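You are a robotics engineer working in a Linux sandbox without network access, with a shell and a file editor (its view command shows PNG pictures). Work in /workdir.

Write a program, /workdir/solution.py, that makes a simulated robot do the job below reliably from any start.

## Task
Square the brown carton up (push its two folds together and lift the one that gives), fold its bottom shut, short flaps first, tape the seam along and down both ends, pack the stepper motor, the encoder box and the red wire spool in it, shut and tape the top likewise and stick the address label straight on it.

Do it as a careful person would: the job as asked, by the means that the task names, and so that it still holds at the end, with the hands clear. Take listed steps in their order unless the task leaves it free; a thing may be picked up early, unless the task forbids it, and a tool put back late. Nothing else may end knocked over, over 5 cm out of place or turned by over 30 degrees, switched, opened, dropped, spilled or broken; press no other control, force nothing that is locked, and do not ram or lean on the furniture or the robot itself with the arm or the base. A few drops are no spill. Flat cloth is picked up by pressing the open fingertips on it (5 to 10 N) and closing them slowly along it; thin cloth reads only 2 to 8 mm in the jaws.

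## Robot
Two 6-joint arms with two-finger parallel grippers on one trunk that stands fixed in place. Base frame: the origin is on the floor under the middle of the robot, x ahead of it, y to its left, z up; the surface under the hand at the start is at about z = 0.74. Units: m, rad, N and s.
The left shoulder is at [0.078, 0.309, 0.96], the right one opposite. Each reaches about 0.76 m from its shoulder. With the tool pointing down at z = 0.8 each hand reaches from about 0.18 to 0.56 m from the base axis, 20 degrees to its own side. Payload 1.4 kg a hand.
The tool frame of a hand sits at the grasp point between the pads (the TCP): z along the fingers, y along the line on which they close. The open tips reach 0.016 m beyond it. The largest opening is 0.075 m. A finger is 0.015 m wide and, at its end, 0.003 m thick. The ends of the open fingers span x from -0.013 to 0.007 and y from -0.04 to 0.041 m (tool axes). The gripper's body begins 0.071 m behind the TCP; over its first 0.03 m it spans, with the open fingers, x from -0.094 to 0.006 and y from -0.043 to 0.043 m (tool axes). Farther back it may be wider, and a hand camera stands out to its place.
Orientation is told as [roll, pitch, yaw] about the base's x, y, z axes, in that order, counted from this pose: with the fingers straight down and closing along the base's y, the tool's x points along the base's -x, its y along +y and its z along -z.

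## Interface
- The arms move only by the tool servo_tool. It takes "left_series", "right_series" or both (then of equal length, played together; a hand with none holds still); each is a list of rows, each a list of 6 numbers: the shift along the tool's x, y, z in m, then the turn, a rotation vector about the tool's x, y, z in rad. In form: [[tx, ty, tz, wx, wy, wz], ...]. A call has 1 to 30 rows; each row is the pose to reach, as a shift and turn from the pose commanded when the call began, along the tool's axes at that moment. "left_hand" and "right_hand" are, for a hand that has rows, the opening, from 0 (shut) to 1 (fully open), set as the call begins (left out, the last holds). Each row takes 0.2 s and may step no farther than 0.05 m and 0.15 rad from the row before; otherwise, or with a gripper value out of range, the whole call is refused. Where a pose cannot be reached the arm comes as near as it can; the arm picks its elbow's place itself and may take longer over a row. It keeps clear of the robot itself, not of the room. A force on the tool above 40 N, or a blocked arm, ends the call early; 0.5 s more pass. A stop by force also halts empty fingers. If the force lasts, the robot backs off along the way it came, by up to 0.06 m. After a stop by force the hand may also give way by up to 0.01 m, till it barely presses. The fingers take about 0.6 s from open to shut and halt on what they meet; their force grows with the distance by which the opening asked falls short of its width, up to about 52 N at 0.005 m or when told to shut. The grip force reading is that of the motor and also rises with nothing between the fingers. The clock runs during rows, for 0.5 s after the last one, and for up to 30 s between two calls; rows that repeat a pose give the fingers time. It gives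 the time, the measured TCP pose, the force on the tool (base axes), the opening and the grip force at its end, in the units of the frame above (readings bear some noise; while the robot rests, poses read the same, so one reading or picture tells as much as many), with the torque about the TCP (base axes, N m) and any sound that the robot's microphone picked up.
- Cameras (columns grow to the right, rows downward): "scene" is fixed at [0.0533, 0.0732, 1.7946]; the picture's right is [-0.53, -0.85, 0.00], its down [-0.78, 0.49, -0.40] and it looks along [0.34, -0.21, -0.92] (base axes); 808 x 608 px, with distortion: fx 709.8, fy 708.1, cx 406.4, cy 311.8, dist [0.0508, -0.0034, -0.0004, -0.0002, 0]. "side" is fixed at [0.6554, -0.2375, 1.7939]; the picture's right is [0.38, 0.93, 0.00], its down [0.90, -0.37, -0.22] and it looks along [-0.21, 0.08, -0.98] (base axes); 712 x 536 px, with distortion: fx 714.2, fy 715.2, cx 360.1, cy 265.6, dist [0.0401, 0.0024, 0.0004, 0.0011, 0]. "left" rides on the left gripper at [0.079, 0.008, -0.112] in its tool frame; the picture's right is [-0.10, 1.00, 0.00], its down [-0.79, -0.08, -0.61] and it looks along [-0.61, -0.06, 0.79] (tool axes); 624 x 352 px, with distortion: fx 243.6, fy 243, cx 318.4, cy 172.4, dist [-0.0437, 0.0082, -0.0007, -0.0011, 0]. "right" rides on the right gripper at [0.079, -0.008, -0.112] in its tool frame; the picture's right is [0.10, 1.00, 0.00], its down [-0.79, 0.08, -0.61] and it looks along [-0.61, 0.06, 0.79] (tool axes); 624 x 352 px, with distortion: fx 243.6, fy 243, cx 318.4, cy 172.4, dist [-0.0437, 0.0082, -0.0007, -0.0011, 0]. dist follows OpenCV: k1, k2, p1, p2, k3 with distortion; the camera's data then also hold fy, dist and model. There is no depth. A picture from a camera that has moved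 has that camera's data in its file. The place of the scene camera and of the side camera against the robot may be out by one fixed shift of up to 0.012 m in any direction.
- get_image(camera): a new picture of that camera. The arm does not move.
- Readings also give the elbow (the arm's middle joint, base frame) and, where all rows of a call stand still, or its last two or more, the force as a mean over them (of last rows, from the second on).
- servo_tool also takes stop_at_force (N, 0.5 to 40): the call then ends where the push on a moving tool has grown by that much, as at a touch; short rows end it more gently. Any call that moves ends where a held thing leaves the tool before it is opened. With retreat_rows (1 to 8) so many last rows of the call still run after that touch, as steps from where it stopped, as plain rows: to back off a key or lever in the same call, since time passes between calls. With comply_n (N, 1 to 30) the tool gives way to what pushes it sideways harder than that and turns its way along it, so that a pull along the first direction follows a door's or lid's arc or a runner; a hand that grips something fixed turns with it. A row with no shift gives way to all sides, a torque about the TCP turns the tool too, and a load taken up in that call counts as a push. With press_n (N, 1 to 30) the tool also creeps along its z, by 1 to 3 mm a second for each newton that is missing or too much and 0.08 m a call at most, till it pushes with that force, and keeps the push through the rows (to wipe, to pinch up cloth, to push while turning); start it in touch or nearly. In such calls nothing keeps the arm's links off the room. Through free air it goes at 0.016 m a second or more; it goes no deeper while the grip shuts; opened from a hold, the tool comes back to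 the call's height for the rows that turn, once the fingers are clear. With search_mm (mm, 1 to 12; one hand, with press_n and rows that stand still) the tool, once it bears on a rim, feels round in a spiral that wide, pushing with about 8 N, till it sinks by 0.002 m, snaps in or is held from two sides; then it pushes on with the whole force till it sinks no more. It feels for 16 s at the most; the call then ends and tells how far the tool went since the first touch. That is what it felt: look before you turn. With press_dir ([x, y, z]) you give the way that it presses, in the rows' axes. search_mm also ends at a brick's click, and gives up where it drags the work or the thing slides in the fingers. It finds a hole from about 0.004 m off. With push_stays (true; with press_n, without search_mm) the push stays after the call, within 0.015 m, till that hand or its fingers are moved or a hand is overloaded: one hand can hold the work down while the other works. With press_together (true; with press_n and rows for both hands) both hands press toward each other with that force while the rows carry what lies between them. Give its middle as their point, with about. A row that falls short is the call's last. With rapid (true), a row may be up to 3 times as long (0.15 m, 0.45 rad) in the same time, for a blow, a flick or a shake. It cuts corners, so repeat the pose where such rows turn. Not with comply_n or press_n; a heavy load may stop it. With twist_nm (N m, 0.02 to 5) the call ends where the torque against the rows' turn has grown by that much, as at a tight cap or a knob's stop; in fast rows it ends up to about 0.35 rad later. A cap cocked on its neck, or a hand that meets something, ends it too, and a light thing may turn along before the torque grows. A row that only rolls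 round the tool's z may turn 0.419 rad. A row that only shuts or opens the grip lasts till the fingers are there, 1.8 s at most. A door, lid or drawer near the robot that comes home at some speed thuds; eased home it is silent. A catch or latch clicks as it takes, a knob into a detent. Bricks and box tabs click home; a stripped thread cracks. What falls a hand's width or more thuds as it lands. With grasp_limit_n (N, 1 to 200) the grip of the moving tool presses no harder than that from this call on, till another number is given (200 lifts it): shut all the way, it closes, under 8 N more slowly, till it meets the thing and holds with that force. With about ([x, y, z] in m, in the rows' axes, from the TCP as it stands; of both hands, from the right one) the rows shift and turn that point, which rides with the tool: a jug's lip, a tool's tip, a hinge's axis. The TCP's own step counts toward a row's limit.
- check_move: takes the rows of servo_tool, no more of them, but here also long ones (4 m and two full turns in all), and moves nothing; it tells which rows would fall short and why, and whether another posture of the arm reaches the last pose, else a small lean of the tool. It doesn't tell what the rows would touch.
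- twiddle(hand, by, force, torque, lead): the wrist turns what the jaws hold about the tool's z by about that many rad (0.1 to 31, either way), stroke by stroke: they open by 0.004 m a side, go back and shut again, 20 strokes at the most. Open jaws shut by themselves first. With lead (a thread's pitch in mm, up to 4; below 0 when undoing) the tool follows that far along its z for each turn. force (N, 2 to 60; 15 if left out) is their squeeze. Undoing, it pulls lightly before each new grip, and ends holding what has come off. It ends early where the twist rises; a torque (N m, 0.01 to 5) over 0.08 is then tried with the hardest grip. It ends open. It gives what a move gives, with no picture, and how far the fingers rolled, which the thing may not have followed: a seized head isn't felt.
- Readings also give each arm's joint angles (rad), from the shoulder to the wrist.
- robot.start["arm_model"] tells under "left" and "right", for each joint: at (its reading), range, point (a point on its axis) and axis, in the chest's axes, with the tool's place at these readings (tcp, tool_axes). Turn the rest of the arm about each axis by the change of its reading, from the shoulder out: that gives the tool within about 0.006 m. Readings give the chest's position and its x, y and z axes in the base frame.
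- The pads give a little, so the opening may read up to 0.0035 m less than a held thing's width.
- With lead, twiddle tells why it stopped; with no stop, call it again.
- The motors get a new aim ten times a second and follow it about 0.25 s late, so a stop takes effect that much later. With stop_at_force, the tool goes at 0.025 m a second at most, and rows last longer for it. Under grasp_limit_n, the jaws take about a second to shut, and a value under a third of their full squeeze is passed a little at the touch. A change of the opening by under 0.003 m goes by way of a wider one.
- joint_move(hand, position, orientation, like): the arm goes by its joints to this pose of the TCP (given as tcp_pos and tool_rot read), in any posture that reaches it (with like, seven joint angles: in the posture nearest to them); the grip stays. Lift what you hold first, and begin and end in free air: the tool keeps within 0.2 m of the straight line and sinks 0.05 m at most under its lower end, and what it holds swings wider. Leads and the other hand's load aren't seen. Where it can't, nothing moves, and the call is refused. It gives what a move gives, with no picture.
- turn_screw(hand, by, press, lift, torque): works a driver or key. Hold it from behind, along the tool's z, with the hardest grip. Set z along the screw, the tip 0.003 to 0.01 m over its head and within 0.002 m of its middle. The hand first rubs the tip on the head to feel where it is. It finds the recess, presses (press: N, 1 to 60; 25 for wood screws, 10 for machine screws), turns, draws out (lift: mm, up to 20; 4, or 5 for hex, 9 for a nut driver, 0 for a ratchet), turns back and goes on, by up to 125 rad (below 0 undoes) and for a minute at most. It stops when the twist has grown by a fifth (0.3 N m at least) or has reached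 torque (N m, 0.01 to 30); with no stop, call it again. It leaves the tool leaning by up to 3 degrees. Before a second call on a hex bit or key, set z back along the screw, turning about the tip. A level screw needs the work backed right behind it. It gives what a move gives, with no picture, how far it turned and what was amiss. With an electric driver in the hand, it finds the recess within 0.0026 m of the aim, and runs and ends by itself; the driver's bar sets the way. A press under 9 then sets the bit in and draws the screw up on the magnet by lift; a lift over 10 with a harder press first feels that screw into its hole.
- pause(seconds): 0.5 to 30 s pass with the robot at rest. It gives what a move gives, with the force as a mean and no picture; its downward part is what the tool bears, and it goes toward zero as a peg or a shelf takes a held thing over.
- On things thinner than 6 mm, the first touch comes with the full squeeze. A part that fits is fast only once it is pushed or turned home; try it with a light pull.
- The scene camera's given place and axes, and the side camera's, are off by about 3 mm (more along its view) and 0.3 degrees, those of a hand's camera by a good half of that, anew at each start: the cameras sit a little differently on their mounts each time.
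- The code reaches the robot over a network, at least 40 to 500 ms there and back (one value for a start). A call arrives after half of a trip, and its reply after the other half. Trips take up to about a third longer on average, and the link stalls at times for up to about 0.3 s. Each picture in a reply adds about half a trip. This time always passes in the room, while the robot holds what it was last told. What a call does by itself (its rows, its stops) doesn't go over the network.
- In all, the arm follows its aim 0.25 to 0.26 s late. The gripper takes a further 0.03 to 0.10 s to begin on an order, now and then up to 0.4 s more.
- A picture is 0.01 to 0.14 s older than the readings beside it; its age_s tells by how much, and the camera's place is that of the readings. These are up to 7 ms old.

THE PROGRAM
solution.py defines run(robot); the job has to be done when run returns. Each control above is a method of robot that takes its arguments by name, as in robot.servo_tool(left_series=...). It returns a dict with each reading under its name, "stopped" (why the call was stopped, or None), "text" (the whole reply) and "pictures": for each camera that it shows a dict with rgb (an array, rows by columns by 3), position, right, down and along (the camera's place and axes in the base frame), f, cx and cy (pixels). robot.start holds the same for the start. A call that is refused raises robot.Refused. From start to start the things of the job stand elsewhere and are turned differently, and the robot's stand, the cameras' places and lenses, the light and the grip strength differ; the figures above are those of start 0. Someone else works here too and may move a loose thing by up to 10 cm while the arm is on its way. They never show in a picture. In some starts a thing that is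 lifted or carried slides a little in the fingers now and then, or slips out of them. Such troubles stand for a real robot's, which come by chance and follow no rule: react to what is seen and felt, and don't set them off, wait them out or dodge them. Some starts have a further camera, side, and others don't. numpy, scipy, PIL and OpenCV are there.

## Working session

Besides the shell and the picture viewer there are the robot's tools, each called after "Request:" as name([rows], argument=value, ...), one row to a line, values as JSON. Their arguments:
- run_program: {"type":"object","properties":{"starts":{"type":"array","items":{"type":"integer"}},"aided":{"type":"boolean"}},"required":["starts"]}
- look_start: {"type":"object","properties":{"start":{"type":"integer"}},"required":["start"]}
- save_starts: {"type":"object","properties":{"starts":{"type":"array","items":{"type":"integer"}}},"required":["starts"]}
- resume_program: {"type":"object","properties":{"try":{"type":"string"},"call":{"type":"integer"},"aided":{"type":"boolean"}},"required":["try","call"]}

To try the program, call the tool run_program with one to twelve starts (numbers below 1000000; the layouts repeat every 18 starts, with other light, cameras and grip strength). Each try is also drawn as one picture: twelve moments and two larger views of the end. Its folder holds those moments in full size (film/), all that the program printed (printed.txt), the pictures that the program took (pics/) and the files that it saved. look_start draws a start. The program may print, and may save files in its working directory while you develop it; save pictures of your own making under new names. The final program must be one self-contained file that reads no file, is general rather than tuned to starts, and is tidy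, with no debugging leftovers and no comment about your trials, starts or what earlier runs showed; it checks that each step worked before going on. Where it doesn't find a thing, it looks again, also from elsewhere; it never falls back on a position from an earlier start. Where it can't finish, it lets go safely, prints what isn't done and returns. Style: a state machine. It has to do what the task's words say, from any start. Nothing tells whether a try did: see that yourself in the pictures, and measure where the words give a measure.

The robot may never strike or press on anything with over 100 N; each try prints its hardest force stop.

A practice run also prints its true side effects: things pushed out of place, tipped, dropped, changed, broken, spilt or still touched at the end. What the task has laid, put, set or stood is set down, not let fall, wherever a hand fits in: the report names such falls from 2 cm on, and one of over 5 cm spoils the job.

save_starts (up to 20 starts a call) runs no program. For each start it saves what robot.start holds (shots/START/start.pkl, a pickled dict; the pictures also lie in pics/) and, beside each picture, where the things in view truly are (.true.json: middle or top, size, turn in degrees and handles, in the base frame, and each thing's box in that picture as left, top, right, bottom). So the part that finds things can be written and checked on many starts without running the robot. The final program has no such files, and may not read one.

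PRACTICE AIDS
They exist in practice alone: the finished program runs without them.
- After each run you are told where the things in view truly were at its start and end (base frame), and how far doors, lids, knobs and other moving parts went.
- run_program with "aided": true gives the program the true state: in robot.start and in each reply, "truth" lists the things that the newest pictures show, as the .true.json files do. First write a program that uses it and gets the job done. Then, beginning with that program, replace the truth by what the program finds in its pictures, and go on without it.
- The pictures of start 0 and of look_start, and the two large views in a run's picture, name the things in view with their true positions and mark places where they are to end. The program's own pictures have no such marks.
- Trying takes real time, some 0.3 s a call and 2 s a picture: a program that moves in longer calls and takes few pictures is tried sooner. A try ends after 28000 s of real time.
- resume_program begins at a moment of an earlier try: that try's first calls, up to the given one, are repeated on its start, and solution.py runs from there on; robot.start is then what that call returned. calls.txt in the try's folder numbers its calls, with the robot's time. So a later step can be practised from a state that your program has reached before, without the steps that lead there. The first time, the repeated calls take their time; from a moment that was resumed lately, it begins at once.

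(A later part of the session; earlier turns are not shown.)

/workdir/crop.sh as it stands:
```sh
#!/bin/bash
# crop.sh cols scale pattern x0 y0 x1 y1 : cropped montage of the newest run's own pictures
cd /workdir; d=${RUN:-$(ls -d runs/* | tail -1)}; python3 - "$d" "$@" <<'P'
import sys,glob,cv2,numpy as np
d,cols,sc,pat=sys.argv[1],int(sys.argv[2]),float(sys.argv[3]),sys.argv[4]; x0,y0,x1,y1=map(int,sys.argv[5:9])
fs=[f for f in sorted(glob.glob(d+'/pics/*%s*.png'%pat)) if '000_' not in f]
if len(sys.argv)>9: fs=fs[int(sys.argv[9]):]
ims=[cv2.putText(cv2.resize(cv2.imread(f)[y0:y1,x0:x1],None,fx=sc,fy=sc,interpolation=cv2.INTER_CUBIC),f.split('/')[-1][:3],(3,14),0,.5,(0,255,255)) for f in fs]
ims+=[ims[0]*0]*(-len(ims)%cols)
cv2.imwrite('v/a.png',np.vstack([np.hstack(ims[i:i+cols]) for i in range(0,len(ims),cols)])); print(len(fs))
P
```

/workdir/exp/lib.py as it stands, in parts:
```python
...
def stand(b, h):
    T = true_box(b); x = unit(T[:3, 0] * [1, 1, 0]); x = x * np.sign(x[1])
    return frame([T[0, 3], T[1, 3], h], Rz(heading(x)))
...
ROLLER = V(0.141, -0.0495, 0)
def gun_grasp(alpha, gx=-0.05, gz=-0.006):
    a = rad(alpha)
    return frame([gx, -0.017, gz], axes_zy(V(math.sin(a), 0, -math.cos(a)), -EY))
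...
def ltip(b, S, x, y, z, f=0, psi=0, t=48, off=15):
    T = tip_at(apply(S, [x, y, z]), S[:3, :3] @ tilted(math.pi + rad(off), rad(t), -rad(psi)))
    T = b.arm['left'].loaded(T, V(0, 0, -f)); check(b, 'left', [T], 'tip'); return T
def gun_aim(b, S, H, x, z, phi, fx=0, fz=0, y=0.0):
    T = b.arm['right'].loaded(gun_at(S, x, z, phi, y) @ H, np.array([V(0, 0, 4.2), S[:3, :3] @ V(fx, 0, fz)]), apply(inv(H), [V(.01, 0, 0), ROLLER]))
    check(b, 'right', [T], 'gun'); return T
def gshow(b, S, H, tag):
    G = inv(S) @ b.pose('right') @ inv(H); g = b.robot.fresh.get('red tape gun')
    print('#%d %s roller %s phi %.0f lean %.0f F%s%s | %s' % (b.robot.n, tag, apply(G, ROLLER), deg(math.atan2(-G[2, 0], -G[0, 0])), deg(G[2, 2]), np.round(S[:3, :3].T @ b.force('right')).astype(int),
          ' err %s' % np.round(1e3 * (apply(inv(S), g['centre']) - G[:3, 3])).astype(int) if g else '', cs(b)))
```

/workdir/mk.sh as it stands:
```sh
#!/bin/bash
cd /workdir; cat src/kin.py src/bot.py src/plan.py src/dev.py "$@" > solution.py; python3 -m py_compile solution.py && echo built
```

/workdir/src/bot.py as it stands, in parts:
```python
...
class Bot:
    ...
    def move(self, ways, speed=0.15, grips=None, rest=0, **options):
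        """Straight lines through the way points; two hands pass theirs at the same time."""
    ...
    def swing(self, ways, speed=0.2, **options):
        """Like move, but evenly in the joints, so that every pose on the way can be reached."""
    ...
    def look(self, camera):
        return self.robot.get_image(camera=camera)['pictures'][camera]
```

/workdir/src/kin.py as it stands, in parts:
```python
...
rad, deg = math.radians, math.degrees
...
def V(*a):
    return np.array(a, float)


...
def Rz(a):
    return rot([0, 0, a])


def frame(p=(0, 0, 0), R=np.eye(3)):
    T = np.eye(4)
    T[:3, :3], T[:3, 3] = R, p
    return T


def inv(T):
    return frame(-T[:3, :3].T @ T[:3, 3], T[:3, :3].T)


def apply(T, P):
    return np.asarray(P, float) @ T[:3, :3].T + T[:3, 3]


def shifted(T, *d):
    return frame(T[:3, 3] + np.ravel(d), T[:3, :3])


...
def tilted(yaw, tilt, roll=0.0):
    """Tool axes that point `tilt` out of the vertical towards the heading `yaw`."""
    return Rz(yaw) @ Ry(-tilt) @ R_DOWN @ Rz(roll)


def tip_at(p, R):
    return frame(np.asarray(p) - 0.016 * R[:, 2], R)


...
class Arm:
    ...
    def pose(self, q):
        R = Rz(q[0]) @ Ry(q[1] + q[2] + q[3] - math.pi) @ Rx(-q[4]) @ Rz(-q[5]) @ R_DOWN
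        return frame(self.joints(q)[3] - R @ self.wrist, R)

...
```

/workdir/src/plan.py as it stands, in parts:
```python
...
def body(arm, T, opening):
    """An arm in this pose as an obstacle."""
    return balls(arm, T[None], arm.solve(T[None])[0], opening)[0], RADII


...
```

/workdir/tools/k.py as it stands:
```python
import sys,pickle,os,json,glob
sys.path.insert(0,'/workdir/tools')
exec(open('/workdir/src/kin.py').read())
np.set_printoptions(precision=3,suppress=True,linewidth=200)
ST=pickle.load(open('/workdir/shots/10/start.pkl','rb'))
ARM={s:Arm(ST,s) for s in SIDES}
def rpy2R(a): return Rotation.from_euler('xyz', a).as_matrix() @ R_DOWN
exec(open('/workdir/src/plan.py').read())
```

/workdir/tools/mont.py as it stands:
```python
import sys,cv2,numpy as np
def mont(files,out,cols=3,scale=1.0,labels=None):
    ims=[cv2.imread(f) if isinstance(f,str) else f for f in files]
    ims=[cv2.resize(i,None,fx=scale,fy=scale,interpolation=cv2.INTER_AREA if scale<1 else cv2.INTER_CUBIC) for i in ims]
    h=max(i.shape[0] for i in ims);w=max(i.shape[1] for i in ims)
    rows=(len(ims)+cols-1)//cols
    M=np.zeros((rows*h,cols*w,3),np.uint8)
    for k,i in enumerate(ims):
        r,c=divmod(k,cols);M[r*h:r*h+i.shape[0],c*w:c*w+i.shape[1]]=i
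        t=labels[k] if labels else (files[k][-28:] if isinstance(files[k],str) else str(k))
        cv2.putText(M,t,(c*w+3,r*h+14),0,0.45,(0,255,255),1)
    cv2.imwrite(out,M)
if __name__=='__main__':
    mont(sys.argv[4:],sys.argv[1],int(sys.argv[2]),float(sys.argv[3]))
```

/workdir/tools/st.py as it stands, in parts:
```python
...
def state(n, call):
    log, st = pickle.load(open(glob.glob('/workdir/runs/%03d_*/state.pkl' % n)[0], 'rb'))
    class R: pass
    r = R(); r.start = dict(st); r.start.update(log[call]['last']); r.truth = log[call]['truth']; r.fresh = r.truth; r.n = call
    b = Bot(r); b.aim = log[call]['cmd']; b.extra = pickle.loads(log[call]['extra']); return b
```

View /workdir/v/a.png

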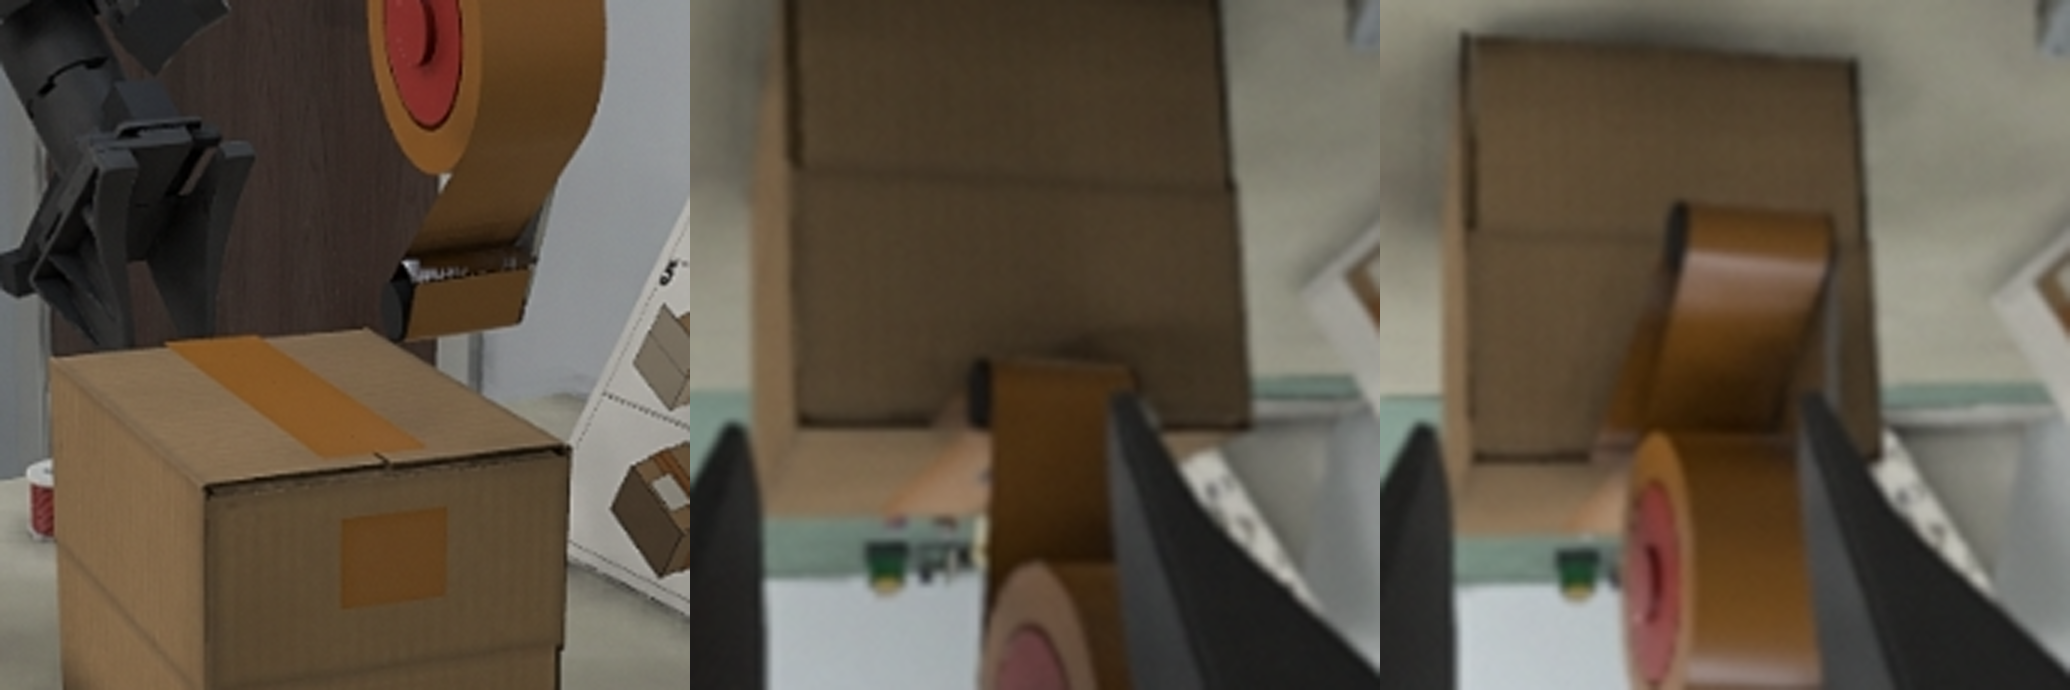

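```bash
cd /workdir; ls runs/022*/pics runs/023*/pics runs/024*/pics | grep scene.png | tr '\n' ' '; python3 - <<'P'
import cv2,numpy as np,glob
ims=[]
for r,ks in (('022',(0,1,2)),('023',(0,2)),('024',(0,))):
    fs=[f for f in sorted(glob.glob('runs/%s*/pics/*_scene.png'%r)) if '000_' not in f]
    for k in ks: ims.append(cv2.putText(cv2.resize(cv2.imread(fs[k])[220:400,310:510],None,fx=3,fy=3,interpolation=cv2.INTER_CUBIC),r+' %d'%k,(3,20),0,.7,(0,255,255)))
cv2.imwrite('v/a.png',np.vstack([np.hstack(ims[:3]),np.hstack(ims[3:])]))
P
```

```text
151_scene.png 154_scene.png 157_scene.png 166_scene.png 174_scene.png 183_scene.png 155_scene.png 169_scene.png 
```

View /workdir/v/a.png

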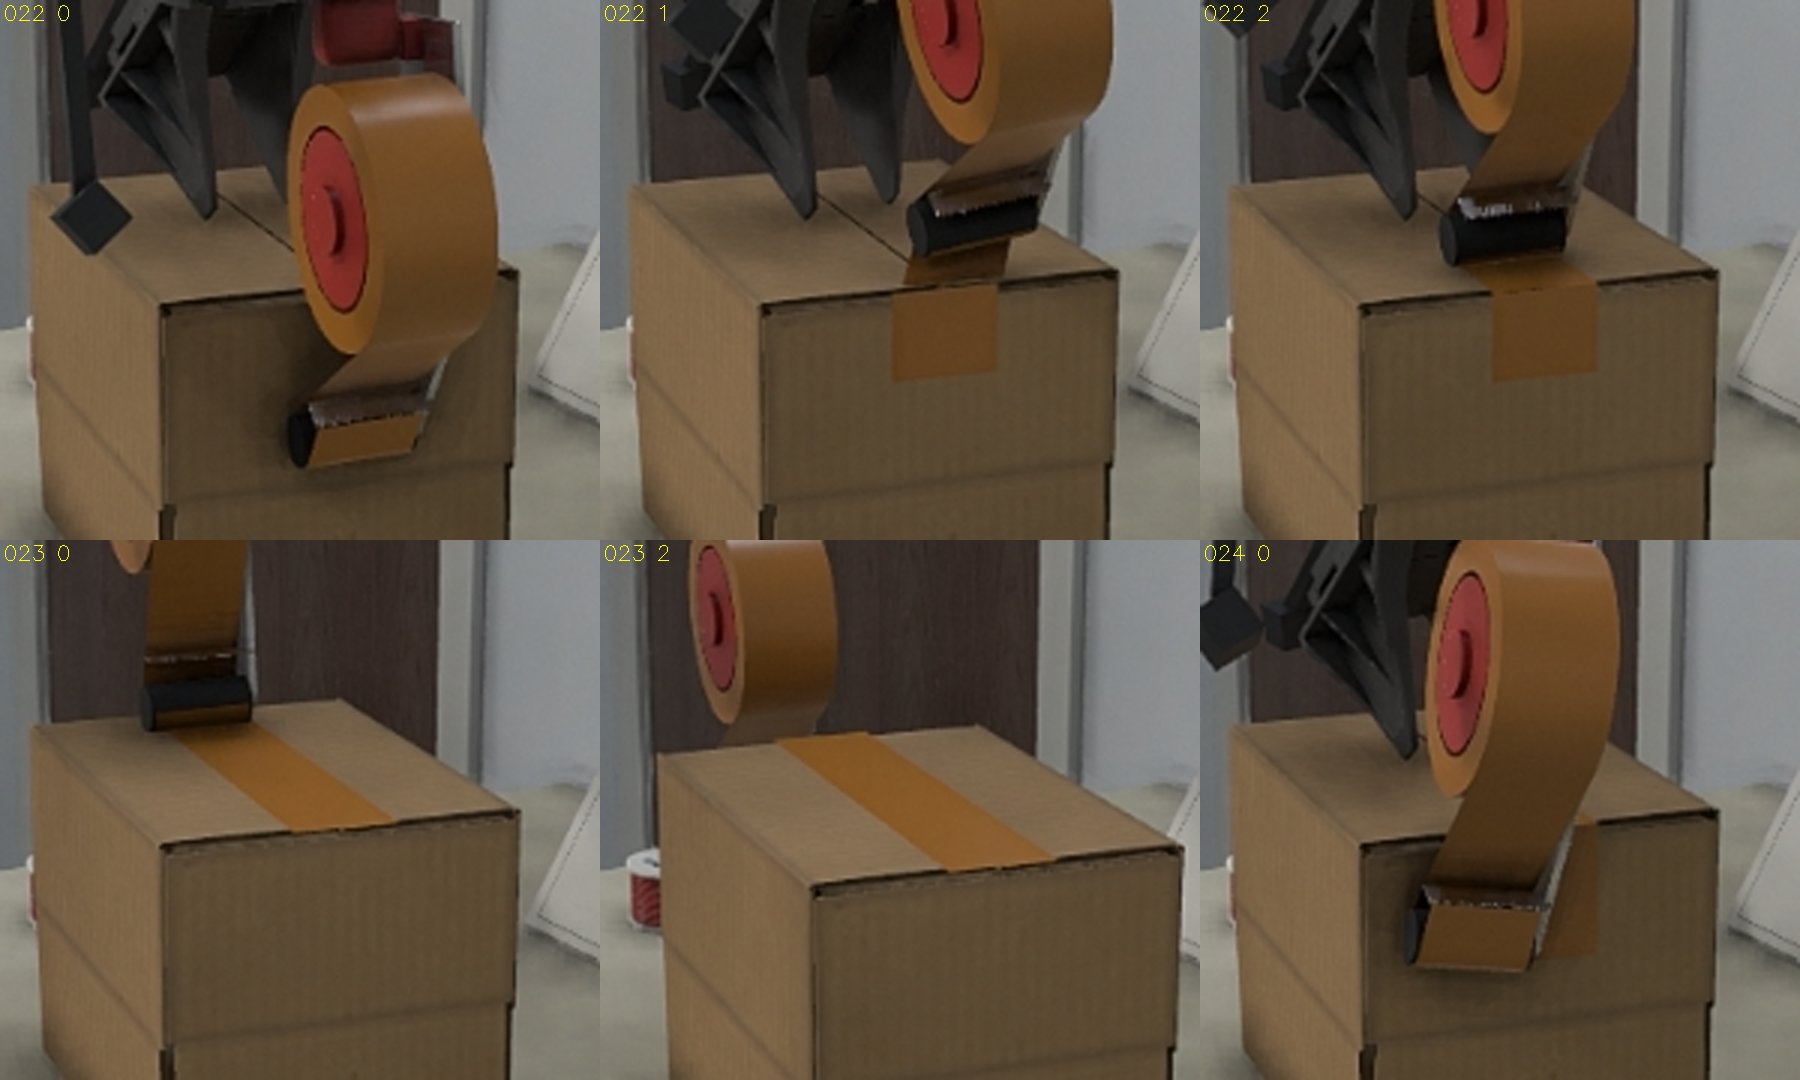

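```bash
cd /workdir; RUN=$(ls -d runs/023*) ./crop.sh 3 3 left 230 30 430 200
```

```text
8
```

View /workdir/v/a.png

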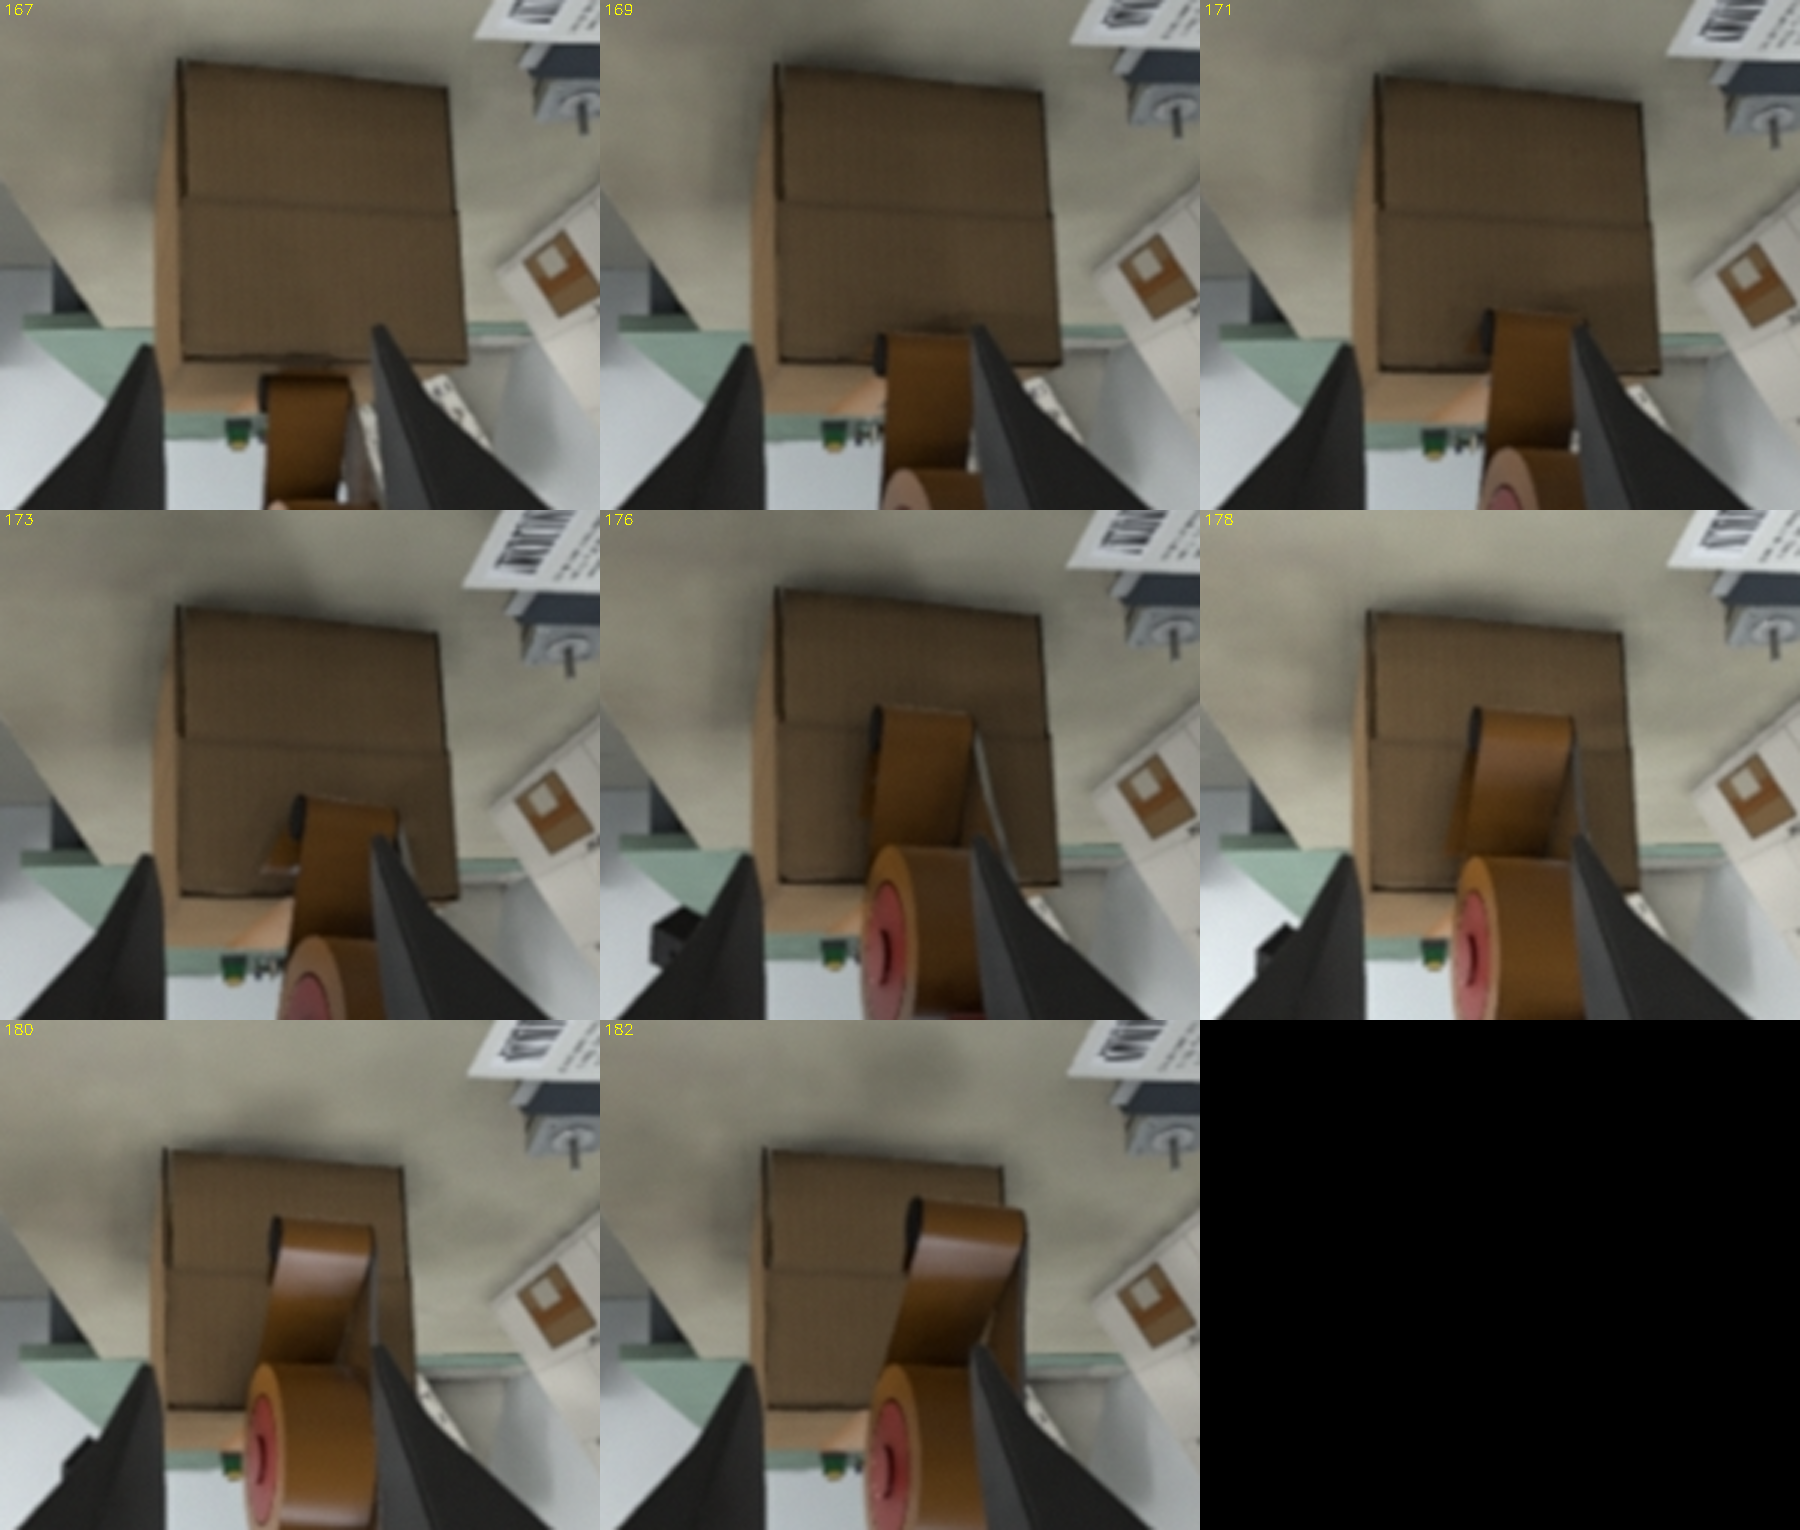

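```bash
cd /workdir
cat > exp/e25.py <<'E'
FROM=(22,113)
def main(b):
    S = stand(b, 0.911); H = gun_grasp(0)
    L = lambda *a: ltip(b, S, *a)
    off = V(0, -.007, 0); bias = V(0, 0, 0)
    def where(): return apply(inv(S) @ b.pose('right') @ inv(H), ROLLER) - off
    def go(tag, pts, free='y', speed=0.05, rest=0):
        P = [gun_aim(b, S, H, x + off[0] + bias[0], z + off[2] + bias[2], ph, fx, fz, y=off[1] + bias[1]) for x, z, ph, fx, fz in pts]
        b.move({'right': P}, speed, rest=rest); gshow(b, S, H, tag)
        e = V(pts[-1][0], 0, pts[-1][1]) - where()
        for i, a in enumerate('xyz'):
            bias[i] = np.clip(bias[i] + 0.5 * e[i], -.025, .025) if a in free else 0
        return where()
    b.move({'left': L(.01, 0, .008, 15)}, 0.1)
    go('wall', [(-.12, -.055, 86, 0, 0), (-.12, -.055, 86, 5, 0)], rest=2)
    off[0] = where()[0] + .1255
    go('up', [(-.1255, -.035, 86, 5, 0)], 'yz'); p = go('up', [(-.1255, -.012, 86, 5, 0)], 'yz')
    for z in np.arange(-.004, .03, .005):
        p = go('edge', [(-.1255, z, 86, 4, 0)], 'yz' if z < 0 else 'y')
        if p[0] > -.11: break
    p = go('top', [(max(p[0], -.095), .0155, 84, 1, -3), (-.08, .0155, 82, 0, -6)], 'y')
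    p = go('top', [(-.06, .0155, 80, 0, -10)], 'xy'); off[2] = p[2] - .0155
    b.move({'left': [L(.01, 0, .01), L(.03, 0, .03), L(.13, 0, .03), shifted(L(.13, 0, .03), -0.02, 0.2, 0.03)]}, 0.15); 
    b.swing({'left': tip_at(V(.42, .36, .93), tilted(rad(-50), rad(45)))})
    for x, ph in ((-.02, 75), (.02, 66), (.06, 55), (.09, 46)):
        go('along', [(x, .0155, ph, 0, -9)], 'xy')
    go('edge', [(.103, .0155, 42, 0, -5)], 'y')
    go('edge', [(.113, .0155, 40, 0, -3)], 'y')
    for x, z in ((.119, .008), (.119, -.002), (.116, -.012), (.112, -.022), (.108, -.032), (.104, -.042), (.1, -.052)):
        go('down', [(x, z, 38, 0, -1)], 'yz' if z < 0 else 'y', 0.03)
    b.look('left')
    for ph in (50, 60, 70, 80):
        go('cut', [(.1, -.052, ph, 0, 0)], 'yz', 0.08)
        if 'snap' in b.now['text']: break
    go('away', [(.17, -.04, ph, 0, 0), (.17, .08, 80, 0, 0), (-.1, .08, 80, 0, 0), (-.2, .06, 80, 0, 0)], '', 0.15)
    b.look('left'); b.look('scene')
E
./mk.sh exp/lib.py exp/e25.py
```

```text
built
```

Request:
resume_program(try="022_start10", call=113, aided=true)

```text
start 10: the program ran to its end; ended at 229 s after 34 calls; force stops 0; side effects: spares gun is still touched; picture: runs/026_start10/film.png
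truly, at the start (base frame, m): brown carton middle [0.45, -0.11, 0.742], turned -90.0 degrees; stepper motor middle [0.615, 0.005, 0.77], turned -65.0 degrees; brown carton inside top [0.41, -0.11, 0.823], turned -90.0 degrees; encoder box middle [0.308, 0.22, 0.762], turned 65.0 degrees; red wire spool middle [0.505, 0.165, 0.759], turned 92.0 degrees; address label middle [0.575, 0.145, 0.815], turned -90.0 degrees; brown carton left bottom flap middle [0.368, -0.08, 0.748], turned to 0.0 degrees (shut 90.0, open 0.0); brown carton front bottom flap middle [0.364, -0.11, 0.742], turned to 0.0 degrees (shut 90.0, open 0.0); brown carton left wall middle [0.45, -0.08, 0.748], turned to 2.0 degrees (shut 90.0, open 0.0); brown carton back bottom flap middle [0.364, -0.27, 0.751], turned to 0.0 degrees (shut 90.0, open 0.0); brown carton right bottom flap middle [0.368, -0.3, 0.745], turned to -0.0 degrees (shut 90.0, open 0.0); brown carton back wall middle [0.45, -0.27, 0.751], turned to 178.0 degrees (shut 90.0, open 0.0); brown carton left top flap middle [0.532, -0.08, 0.748], turned to 0.0 degrees (shut 90.0, open 0.0); brown carton front top flap middle [0.536, -0.11, 0.742], turned to 0.0 degrees (shut 90.0, open 0.0); brown carton right wall middle [0.45, -0.3, 0.745], turned to 2.0 degrees (shut 90.0, open 0.0); brown carton back top flap middle [0.536, -0.27, 0.751], turned to 0.0 degrees (shut 90.0, open 0.0)
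truly, at the end (base frame, m): brown carton middle [0.385, -0.173, 0.866], turned -97.0 degrees; stepper motor middle [0.625, 0.011, 0.77], turned -80.0 degrees; brown carton inside top [0.466, -0.182, 0.906], turned -97.0 degrees; encoder box middle [0.308, 0.22, 0.762], turned 65.0 degrees; red wire spool middle [0.505, 0.165, 0.759], turned 92.0 degrees; address label middle [0.576, 0.145, 0.815], turned -90.0 degrees; red tape gun middle [0.439, -0.35, 1.116], turned -89.0 degrees; brown carton right bottom flap middle [0.459, -0.254, 0.908], turned to 90.0 degrees (shut 90.0, open 0.0); brown carton front bottom flap middle [0.426, -0.178, 0.912], turned to 90.3 degrees (shut 90.0, open 0.0); brown carton back bottom flap middle [0.507, -0.189, 0.912], turned to 90.1 degrees (shut 90.0, open 0.0); brown carton right wall middle [0.454, -0.295, 0.866], turned to 89.1 degrees (shut 90.0, open 0.0); brown carton left bottom flap middle [0.474, -0.113, 0.908], turned to 90.0 degrees (shut 90.0, open 0.0); label feeder middle [0.611, 0.145, 0.777], turned -90.0 degrees; brown carton back wall middle [0.548, -0.194, 0.866], turned to 90.9 degrees (shut 90.0, open 0.0); brown carton right top flap middle [0.453, -0.294, 0.784], turned to -0.0 degrees (shut 90.0, open 0.0); brown carton left wall middle [0.479, -0.072, 0.866], turned to 89.1 degrees (shut 90.0, open 0.0)
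truly, parts that move: brown carton left bottom flap turns from 90 (shut) to 0 (open) degrees: 0 at the start, 0 to 90 on the way, 90 at the end; brown carton front bottom flap turns from 90 (shut) to 0 (open) degrees: 0 at the start, 0 to 90.3 on the way, 90.3 at the end; brown carton left wall turns from 90 (shut) to 0 (open) degrees: 2 at the start, 2 to 89.2 on the way, 89.1 at the end; brown carton back bottom flap turns from 90 (shut) to 0 (open) degrees: 0 at the start, 0 to 90.3 on the way, 90.1 at the end; brown carton right bottom flap turns from 90 (shut) to 0 (open) degrees: -0 at the start, -0 to 90 on the way, 90 at the end; brown carton back wall turns from 90 (shut) to 0 (open) degrees: 178 at the start, 90.8 to 178 on the way, 90.9 at the end; brown carton left top flap turns from 90 (shut) to 0 (open) degrees: 0 at the start, 0 to 1.1 on the way, 1.1 at the end; brown carton front top flap turns from 90 (shut) to 0 (open) degrees: 0 at the start, 0 to 1.9 on the way, 1.1 at the end
g roller [ 0.069 -0.004  0.013] phi 52 lean 1 F[-8  4  2] err [-8  8  1] | C[0.393, -0.122, 0.866] y-99 t90 bb:90 fb:90 lb:90 lt:1 rb:90 rw:89 
#130 NOTE heard: rip
#130 along roller [ 0.103 -0.006  0.013] phi 44 lean 1 F[-10   5   2] err [-7  8  1] | C[0.393, -0.122, 0.866] y-99 t90 bb:90 bt:0 fb:90 lb:90 lt:1 rb:90 
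#131 NOTE heard: rip
#131 edge roller [ 0.13  -0.008  0.008] phi 44 lean 0 F[-7  3 -3] err [-7  8 -1] | C[0.393, -0.122, 0.866] y-99 t90 bb:90 bt:0 fb:90 lb:90 lt:1 rb:90 
#132 edge roller [ 0.135 -0.01  -0.003] phi 43 lean 0 F[-6  4 -4] err [-6  9 -2] | C[0.392, -0.123, 0.866] y-99 t90 bb:90 bt:0 fb:90 lb:90 lt:1 rb:90 
#133 down roller [ 0.135 -0.008  0.002] phi 40 lean -0 F[-8  4 -4] err [-7  8 -2] | C[0.392, -0.123, 0.866] y-99 t90 bb:90 fb:90 ft:1 lb:90 lt:1 rb:90 
#134 down roller [ 0.137 -0.009 -0.005] phi 40 lean -0 F[-2  1 -4] err [-7  8 -2] | C[0.392, -0.123, 0.866] y-99 t90 bb:90 fb:90 ft:1 lb:90 lt:1 rb:90 
#135 down roller [ 0.134 -0.009 -0.019] phi 40 lean -0 F[ 4 -2 -4] err [-7  9 -3] | C[0.392, -0.123, 0.866] y-99 t90 bb:90 fb:90 ft:1 lb:90 lt:1 rb:90 
#136 down roller [ 0.129 -0.008 -0.03 ] phi 39 lean -0 F[11 -5 -3] err [-5 10 -2] | C[0.391, -0.127, 0.866] y-99 t90 bb:90 fb:90 ft:1 lb:90 lt:1 rb:90 
#137 down roller [ 0.126 -0.006 -0.037] phi 39 lean -0 F[ 1 -1 -4] err [-6  9 -3] | C[0.391, -0.131, 0.866] y-99 t90 bb:90 fb:90 ft:1 lb:90 lt:1 rb:90 
#138 down roller [ 0.122 -0.005 -0.043] phi 40 lean -0 F[14 -5 -6] err [-5 10 -3] | C[0.39, -0.134, 0.866] y-98 t90 bb:90 fb:90 ft:1 lb:90 lt:1 rb:90 
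#139 down roller [ 0.119 -0.004 -0.054] phi 39 lean -0 F[12 -6 -6] err [-6  9 -3] | C[0.389, -0.138, 0.866] y-98 t90 bb:90 fb:90 ft:1 lb:90 lt:1 rb:90 
#141 cut roller [ 0.118 -0.009 -0.045] phi 51 lean -0 F[ 5 -1 -5] err [-5 10 -3] | C[0.389, -0.139, 0.866] y-98 t90 bb:90 bt:0 fb:90 lb:90 lt:1 rb:90 
#142 cut roller [ 0.116 -0.008 -0.048] phi 61 lean -1 F[10 -4 -4] err [-5  9 -4] | C[0.388, -0.146, 0.866] y-98 t90 bb:90 fb:90 ft:1 lb:90 lt:1 rb:90 
#143 cut roller [ 0.119 -0.008 -0.049] phi 71 lean -1 F[-2  2 -5] err [-3  8 -3] | C[0.387, -0.155, 0.866] y-97 t90 bb:90 bt:0 fb:90 lb:90 lt:1 rb:90 
#144 cut roller [ 0.119 -0.008 -0.048] phi 81 lean -1 F[ 5 -2 -4] err [-2  7 -3] | C[0.385, -0.173, 0.866] y-97 t90 bb:90 bt:0 fb:90 ft:1 lb:90 lt:1 rb:90 
#145 NOTE heard: snap
#145 away roller [-0.188 -0.005  0.059] phi 80 lean -0 F[ 1 -2 -3] err [-5  5 -1] | C[0.385, -0.173, 0.866] y-97 t90 bb:90 fb:90 lb:90 rb:90 rt:0 rw:89 
real 98 s
```

```bash
cd /workdir; cut -c1-120 $(ls -d runs/* | tail -1)/printed.txt | head -36; python3 tools/mont.py v/a.png 3 1 $(ls -d runs/* | tail -1)/pics/*.png
```

```text
#115 wall roller [-0.114 -0.005 -0.055] phi 87 lean -0 F[-4  0 -3] err [-7  5 -1] | C[0.392, -0.122, 0.866] y-99 t90 bb:
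#116 up roller [-0.113 -0.003 -0.043] phi 86 lean 1 F[ -5   1 -10] err [-7  5 -2] | C[0.392, -0.122, 0.866] y-99 t90 bb:
#117 NOTE heard: rip
#117 up roller [-0.113 -0.005 -0.016] phi 86 lean 1 F[-4  0 -3] err [-7  5 -2] | C[0.392, -0.122, 0.866] y-99 t90 bb:90 
#118 NOTE heard: rip
#118 edge roller [-0.114 -0.007 -0.005] phi 85 lean 1 F[ -2  -1 -10] err [-7  5 -1] | C[0.392, -0.122, 0.866] y-99 t90 b
#119 edge roller [-0.114 -0.007  0.   ] phi 86 lean 1 F[ -3   0 -10] err [-7  5 -2] | C[0.392, -0.122, 0.866] y-99 t90 b
#120 edge roller [-0.114 -0.007 -0.   ] phi 86 lean 1 F[-4  1 -5] err [-7  5 -1] | C[0.392, -0.122, 0.866] y-99 t90 bb:9
#121 edge roller [-0.111 -0.01   0.008] phi 86 lean 0 F[-5  4 -7] err [-7  4  0] | C[0.392, -0.122, 0.866] y-99 t90 bb:9
#122 NOTE heard: rip
#122 edge roller [-0.079 -0.013  0.026] phi 91 lean -2 F[ 1 -4 -4] err [-4  5 -1] | C[0.392, -0.122, 0.866] y-99 t90 bb:
#123 NOTE heard: rip
#123 top roller [-0.07  -0.005  0.015] phi 82 lean 0 F[ 0 -4  4] err [-4  5  0] | C[0.392, -0.122, 0.866] y-99 t90 bb:90
#124 NOTE heard: rip
#124 top roller [-0.063 -0.004  0.014] phi 78 lean 0 F[-3  1  6] err [-6  6  1] | C[0.392, -0.122, 0.866] y-99 t90 bb:90
#127 NOTE heard: rip
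#127 along roller [-0.01  -0.01   0.015] phi 74 lean -0 F[ 1 -3  7] err [-6  6  0] | C[0.393, -0.122, 0.866] y-99 t90 bb
#128 NOTE heard: rip
#128 along roller [ 0.026 -0.006  0.014] phi 64 lean 1 F[-2 -1  6] err [-7  7  1] | C[0.393, -0.122, 0.866] y-99 t90 bb:
#129 NOTE heard: rip, rip
#129 along roller [ 0.069 -0.004  0.013] phi 52 lean 1 F[-8  4  2] err [-8  8  1] | C[0.393, -0.122, 0.866] y-99 t90 bb:
#130 NOTE heard: rip
#130 along roller [ 0.103 -0.006  0.013] phi 44 lean 1 F[-10   5   2] err [-7  8  1] | C[0.393, -0.122, 0.866] y-99 t90 
#131 NOTE heard: rip
#131 edge roller [ 0.13  -0.008  0.008] phi 44 lean 0 F[-7  3 -3] err [-7  8 -1] | C[0.393, -0.122, 0.866] y-99 t90 bb:9
#132 edge roller [ 0.135 -0.01  -0.003] phi 43 lean 0 F[-6  4 -4] err [-6  9 -2] | C[0.392, -0.123, 0.866] y-99 t90 bb:9
#133 down roller [ 0.135 -0.008  0.002] phi 40 lean -0 F[-8  4 -4] err [-7  8 -2] | C[0.392, -0.123, 0.866] y-99 t90 bb:
#134 down roller [ 0.137 -0.009 -0.005] phi 40 lean -0 F[-2  1 -4] err [-7  8 -2] | C[0.392, -0.123, 0.866] y-99 t90 bb:
#135 down roller [ 0.134 -0.009 -0.019] phi 40 lean -0 F[ 4 -2 -4] err [-7  9 -3] | C[0.392, -0.123, 0.866] y-99 t90 bb:
#136 down roller [ 0.129 -0.008 -0.03 ] phi 39 lean -0 F[11 -5 -3] err [-5 10 -2] | C[0.391, -0.127, 0.866] y-99 t90 bb:
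#137 down roller [ 0.126 -0.006 -0.037] phi 39 lean -0 F[ 1 -1 -4] err [-6  9 -3] | C[0.391, -0.131, 0.866] y-99 t90 bb:
#138 down roller [ 0.122 -0.005 -0.043] phi 40 lean -0 F[14 -5 -6] err [-5 10 -3] | C[0.39, -0.134, 0.866] y-98 t90 bb:9
#139 down roller [ 0.119 -0.004 -0.054] phi 39 lean -0 F[12 -6 -6] err [-6  9 -3] | C[0.389, -0.138, 0.866] y-98 t90 bb:
#141 cut roller [ 0.118 -0.009 -0.045] phi 51 lean -0 F[ 5 -1 -5] err [-5 10 -3] | C[0.389, -0.139, 0.866] y-98 t90 bb:9
#142 cut roller [ 0.116 -0.008 -0.048] phi 61 lean -1 F[10 -4 -4] err [-5  9 -4] | C[0.388, -0.146, 0.866] y-98 t90 bb:9
#143 cut roller [ 0.119 -0.008 -0.049] phi 71 lean -1 F[-2  2 -5] err [-3  8 -3] | C[0.387, -0.155, 0.866] y-97 t90 bb:9
```

View /workdir/v/a.png

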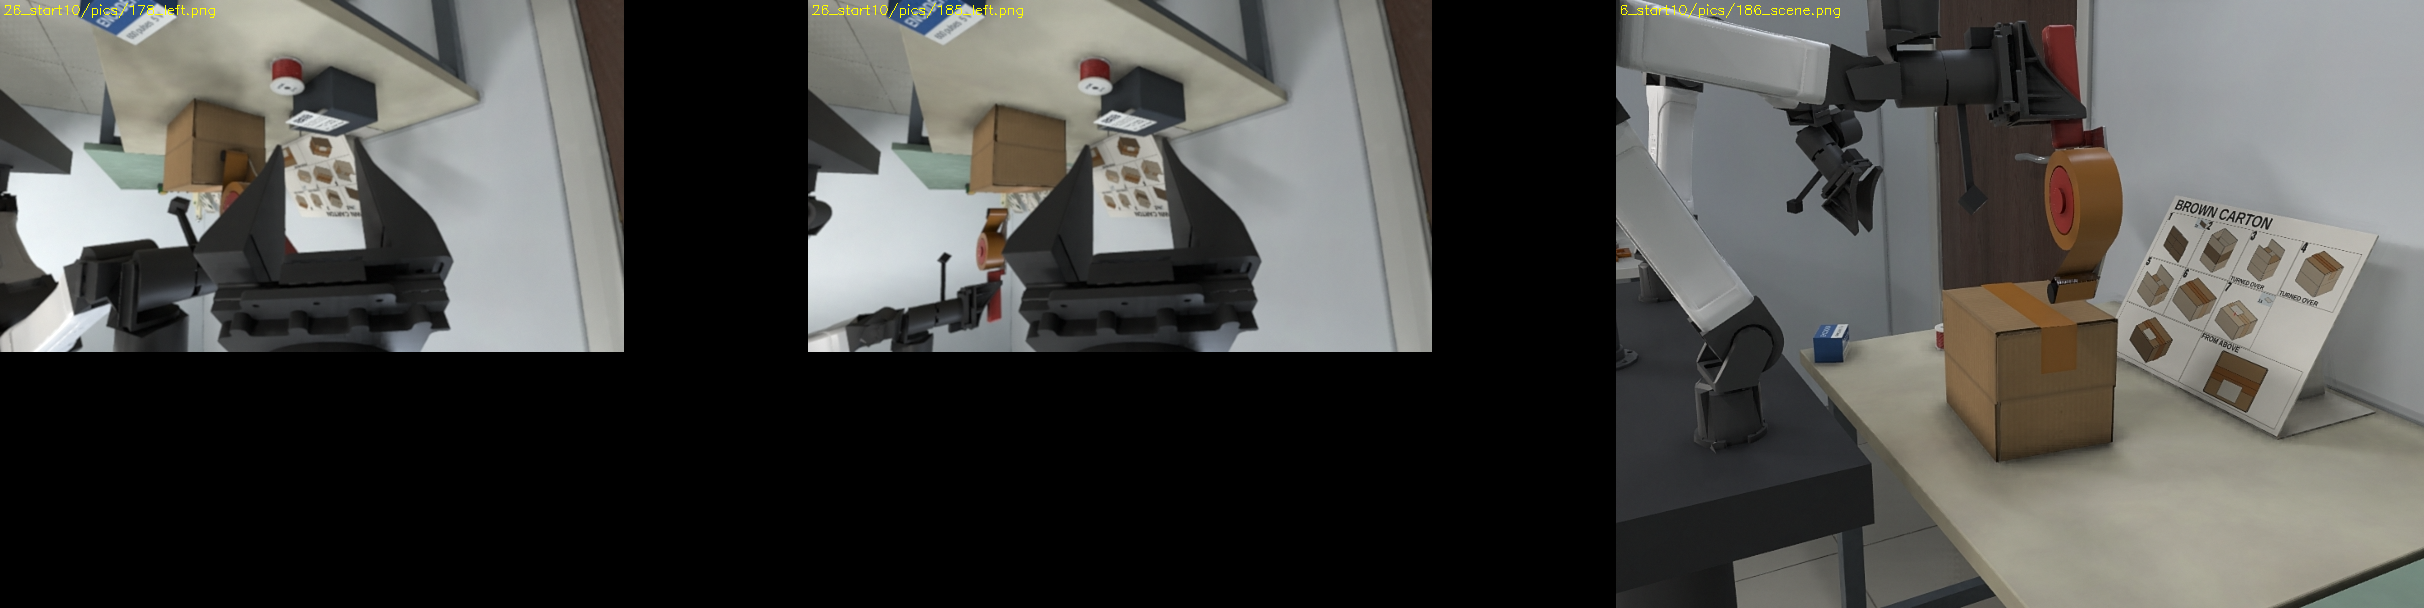

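```bash
cd /workdir
cat tools/st.py; cat > tools/s3.py <<'E'
exec(open('/workdir/tools/st.py').read())
b=state(25,127); S=frame([.474,-.128,.911],Rz(rad(82)))
print(np.degrees(ARM['right'].lo),np.degrees(ARM['right'].hi))
H=gun_grasp(0)
for z in (-.005,-.015,-.03):
    T=gun_aim(b,S,H,.145,z,38,-1,-2,y=-.007)
    A=body(ARM['right'],T,.022); B=body(ARM['left'],b.aim['left'],.045)
    d=cdist(A[0],B[0])-A[1][:,None]-B[1][None]; print(z,d.min(),np.unravel_index(d.argmin(),d.shape),len(A[0]))
print(b.aim['left'][:3,3], b.pose('right')[:3,3])
E
python3 tools/s3.py
```

```text
exec(open('/workdir/tools/k.py').read()); exec(open('/workdir/src/bot.py').read()); exec(open('/workdir/src/dev.py').read().split('def run(robot)')[0]); exec(open('/workdir/exp/lib.py').read())
def state(n, call):
    log, st = pickle.load(open(glob.glob('/workdir/runs/%03d_*/state.pkl' % n)[0], 'rb'))
    class R: pass
    r = R(); r.start = dict(st); r.start.update(log[call]['last']); r.truth = log[call]['truth']; r.fresh = r.truth; r.n = call
    b = Bot(r); b.aim = log[call]['cmd']; b.extra = pickle.loads(log[call]['extra']); return b
[-148.  -88.    2.  -88.  -88. -118.] [173. 118. 175.  88.  88. 118.]
-0.005 -0.013481582068853444 (np.int64(22), np.int64(22)) 42
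-0.015 -0.017488558009151632 (np.int64(22), np.int64(19)) 42
-0.03 -0.009856663434079973 (np.int64(22), np.int64(17)) 42
[0.441 0.245 0.982] [0.527 0.131 1.06 ]
```

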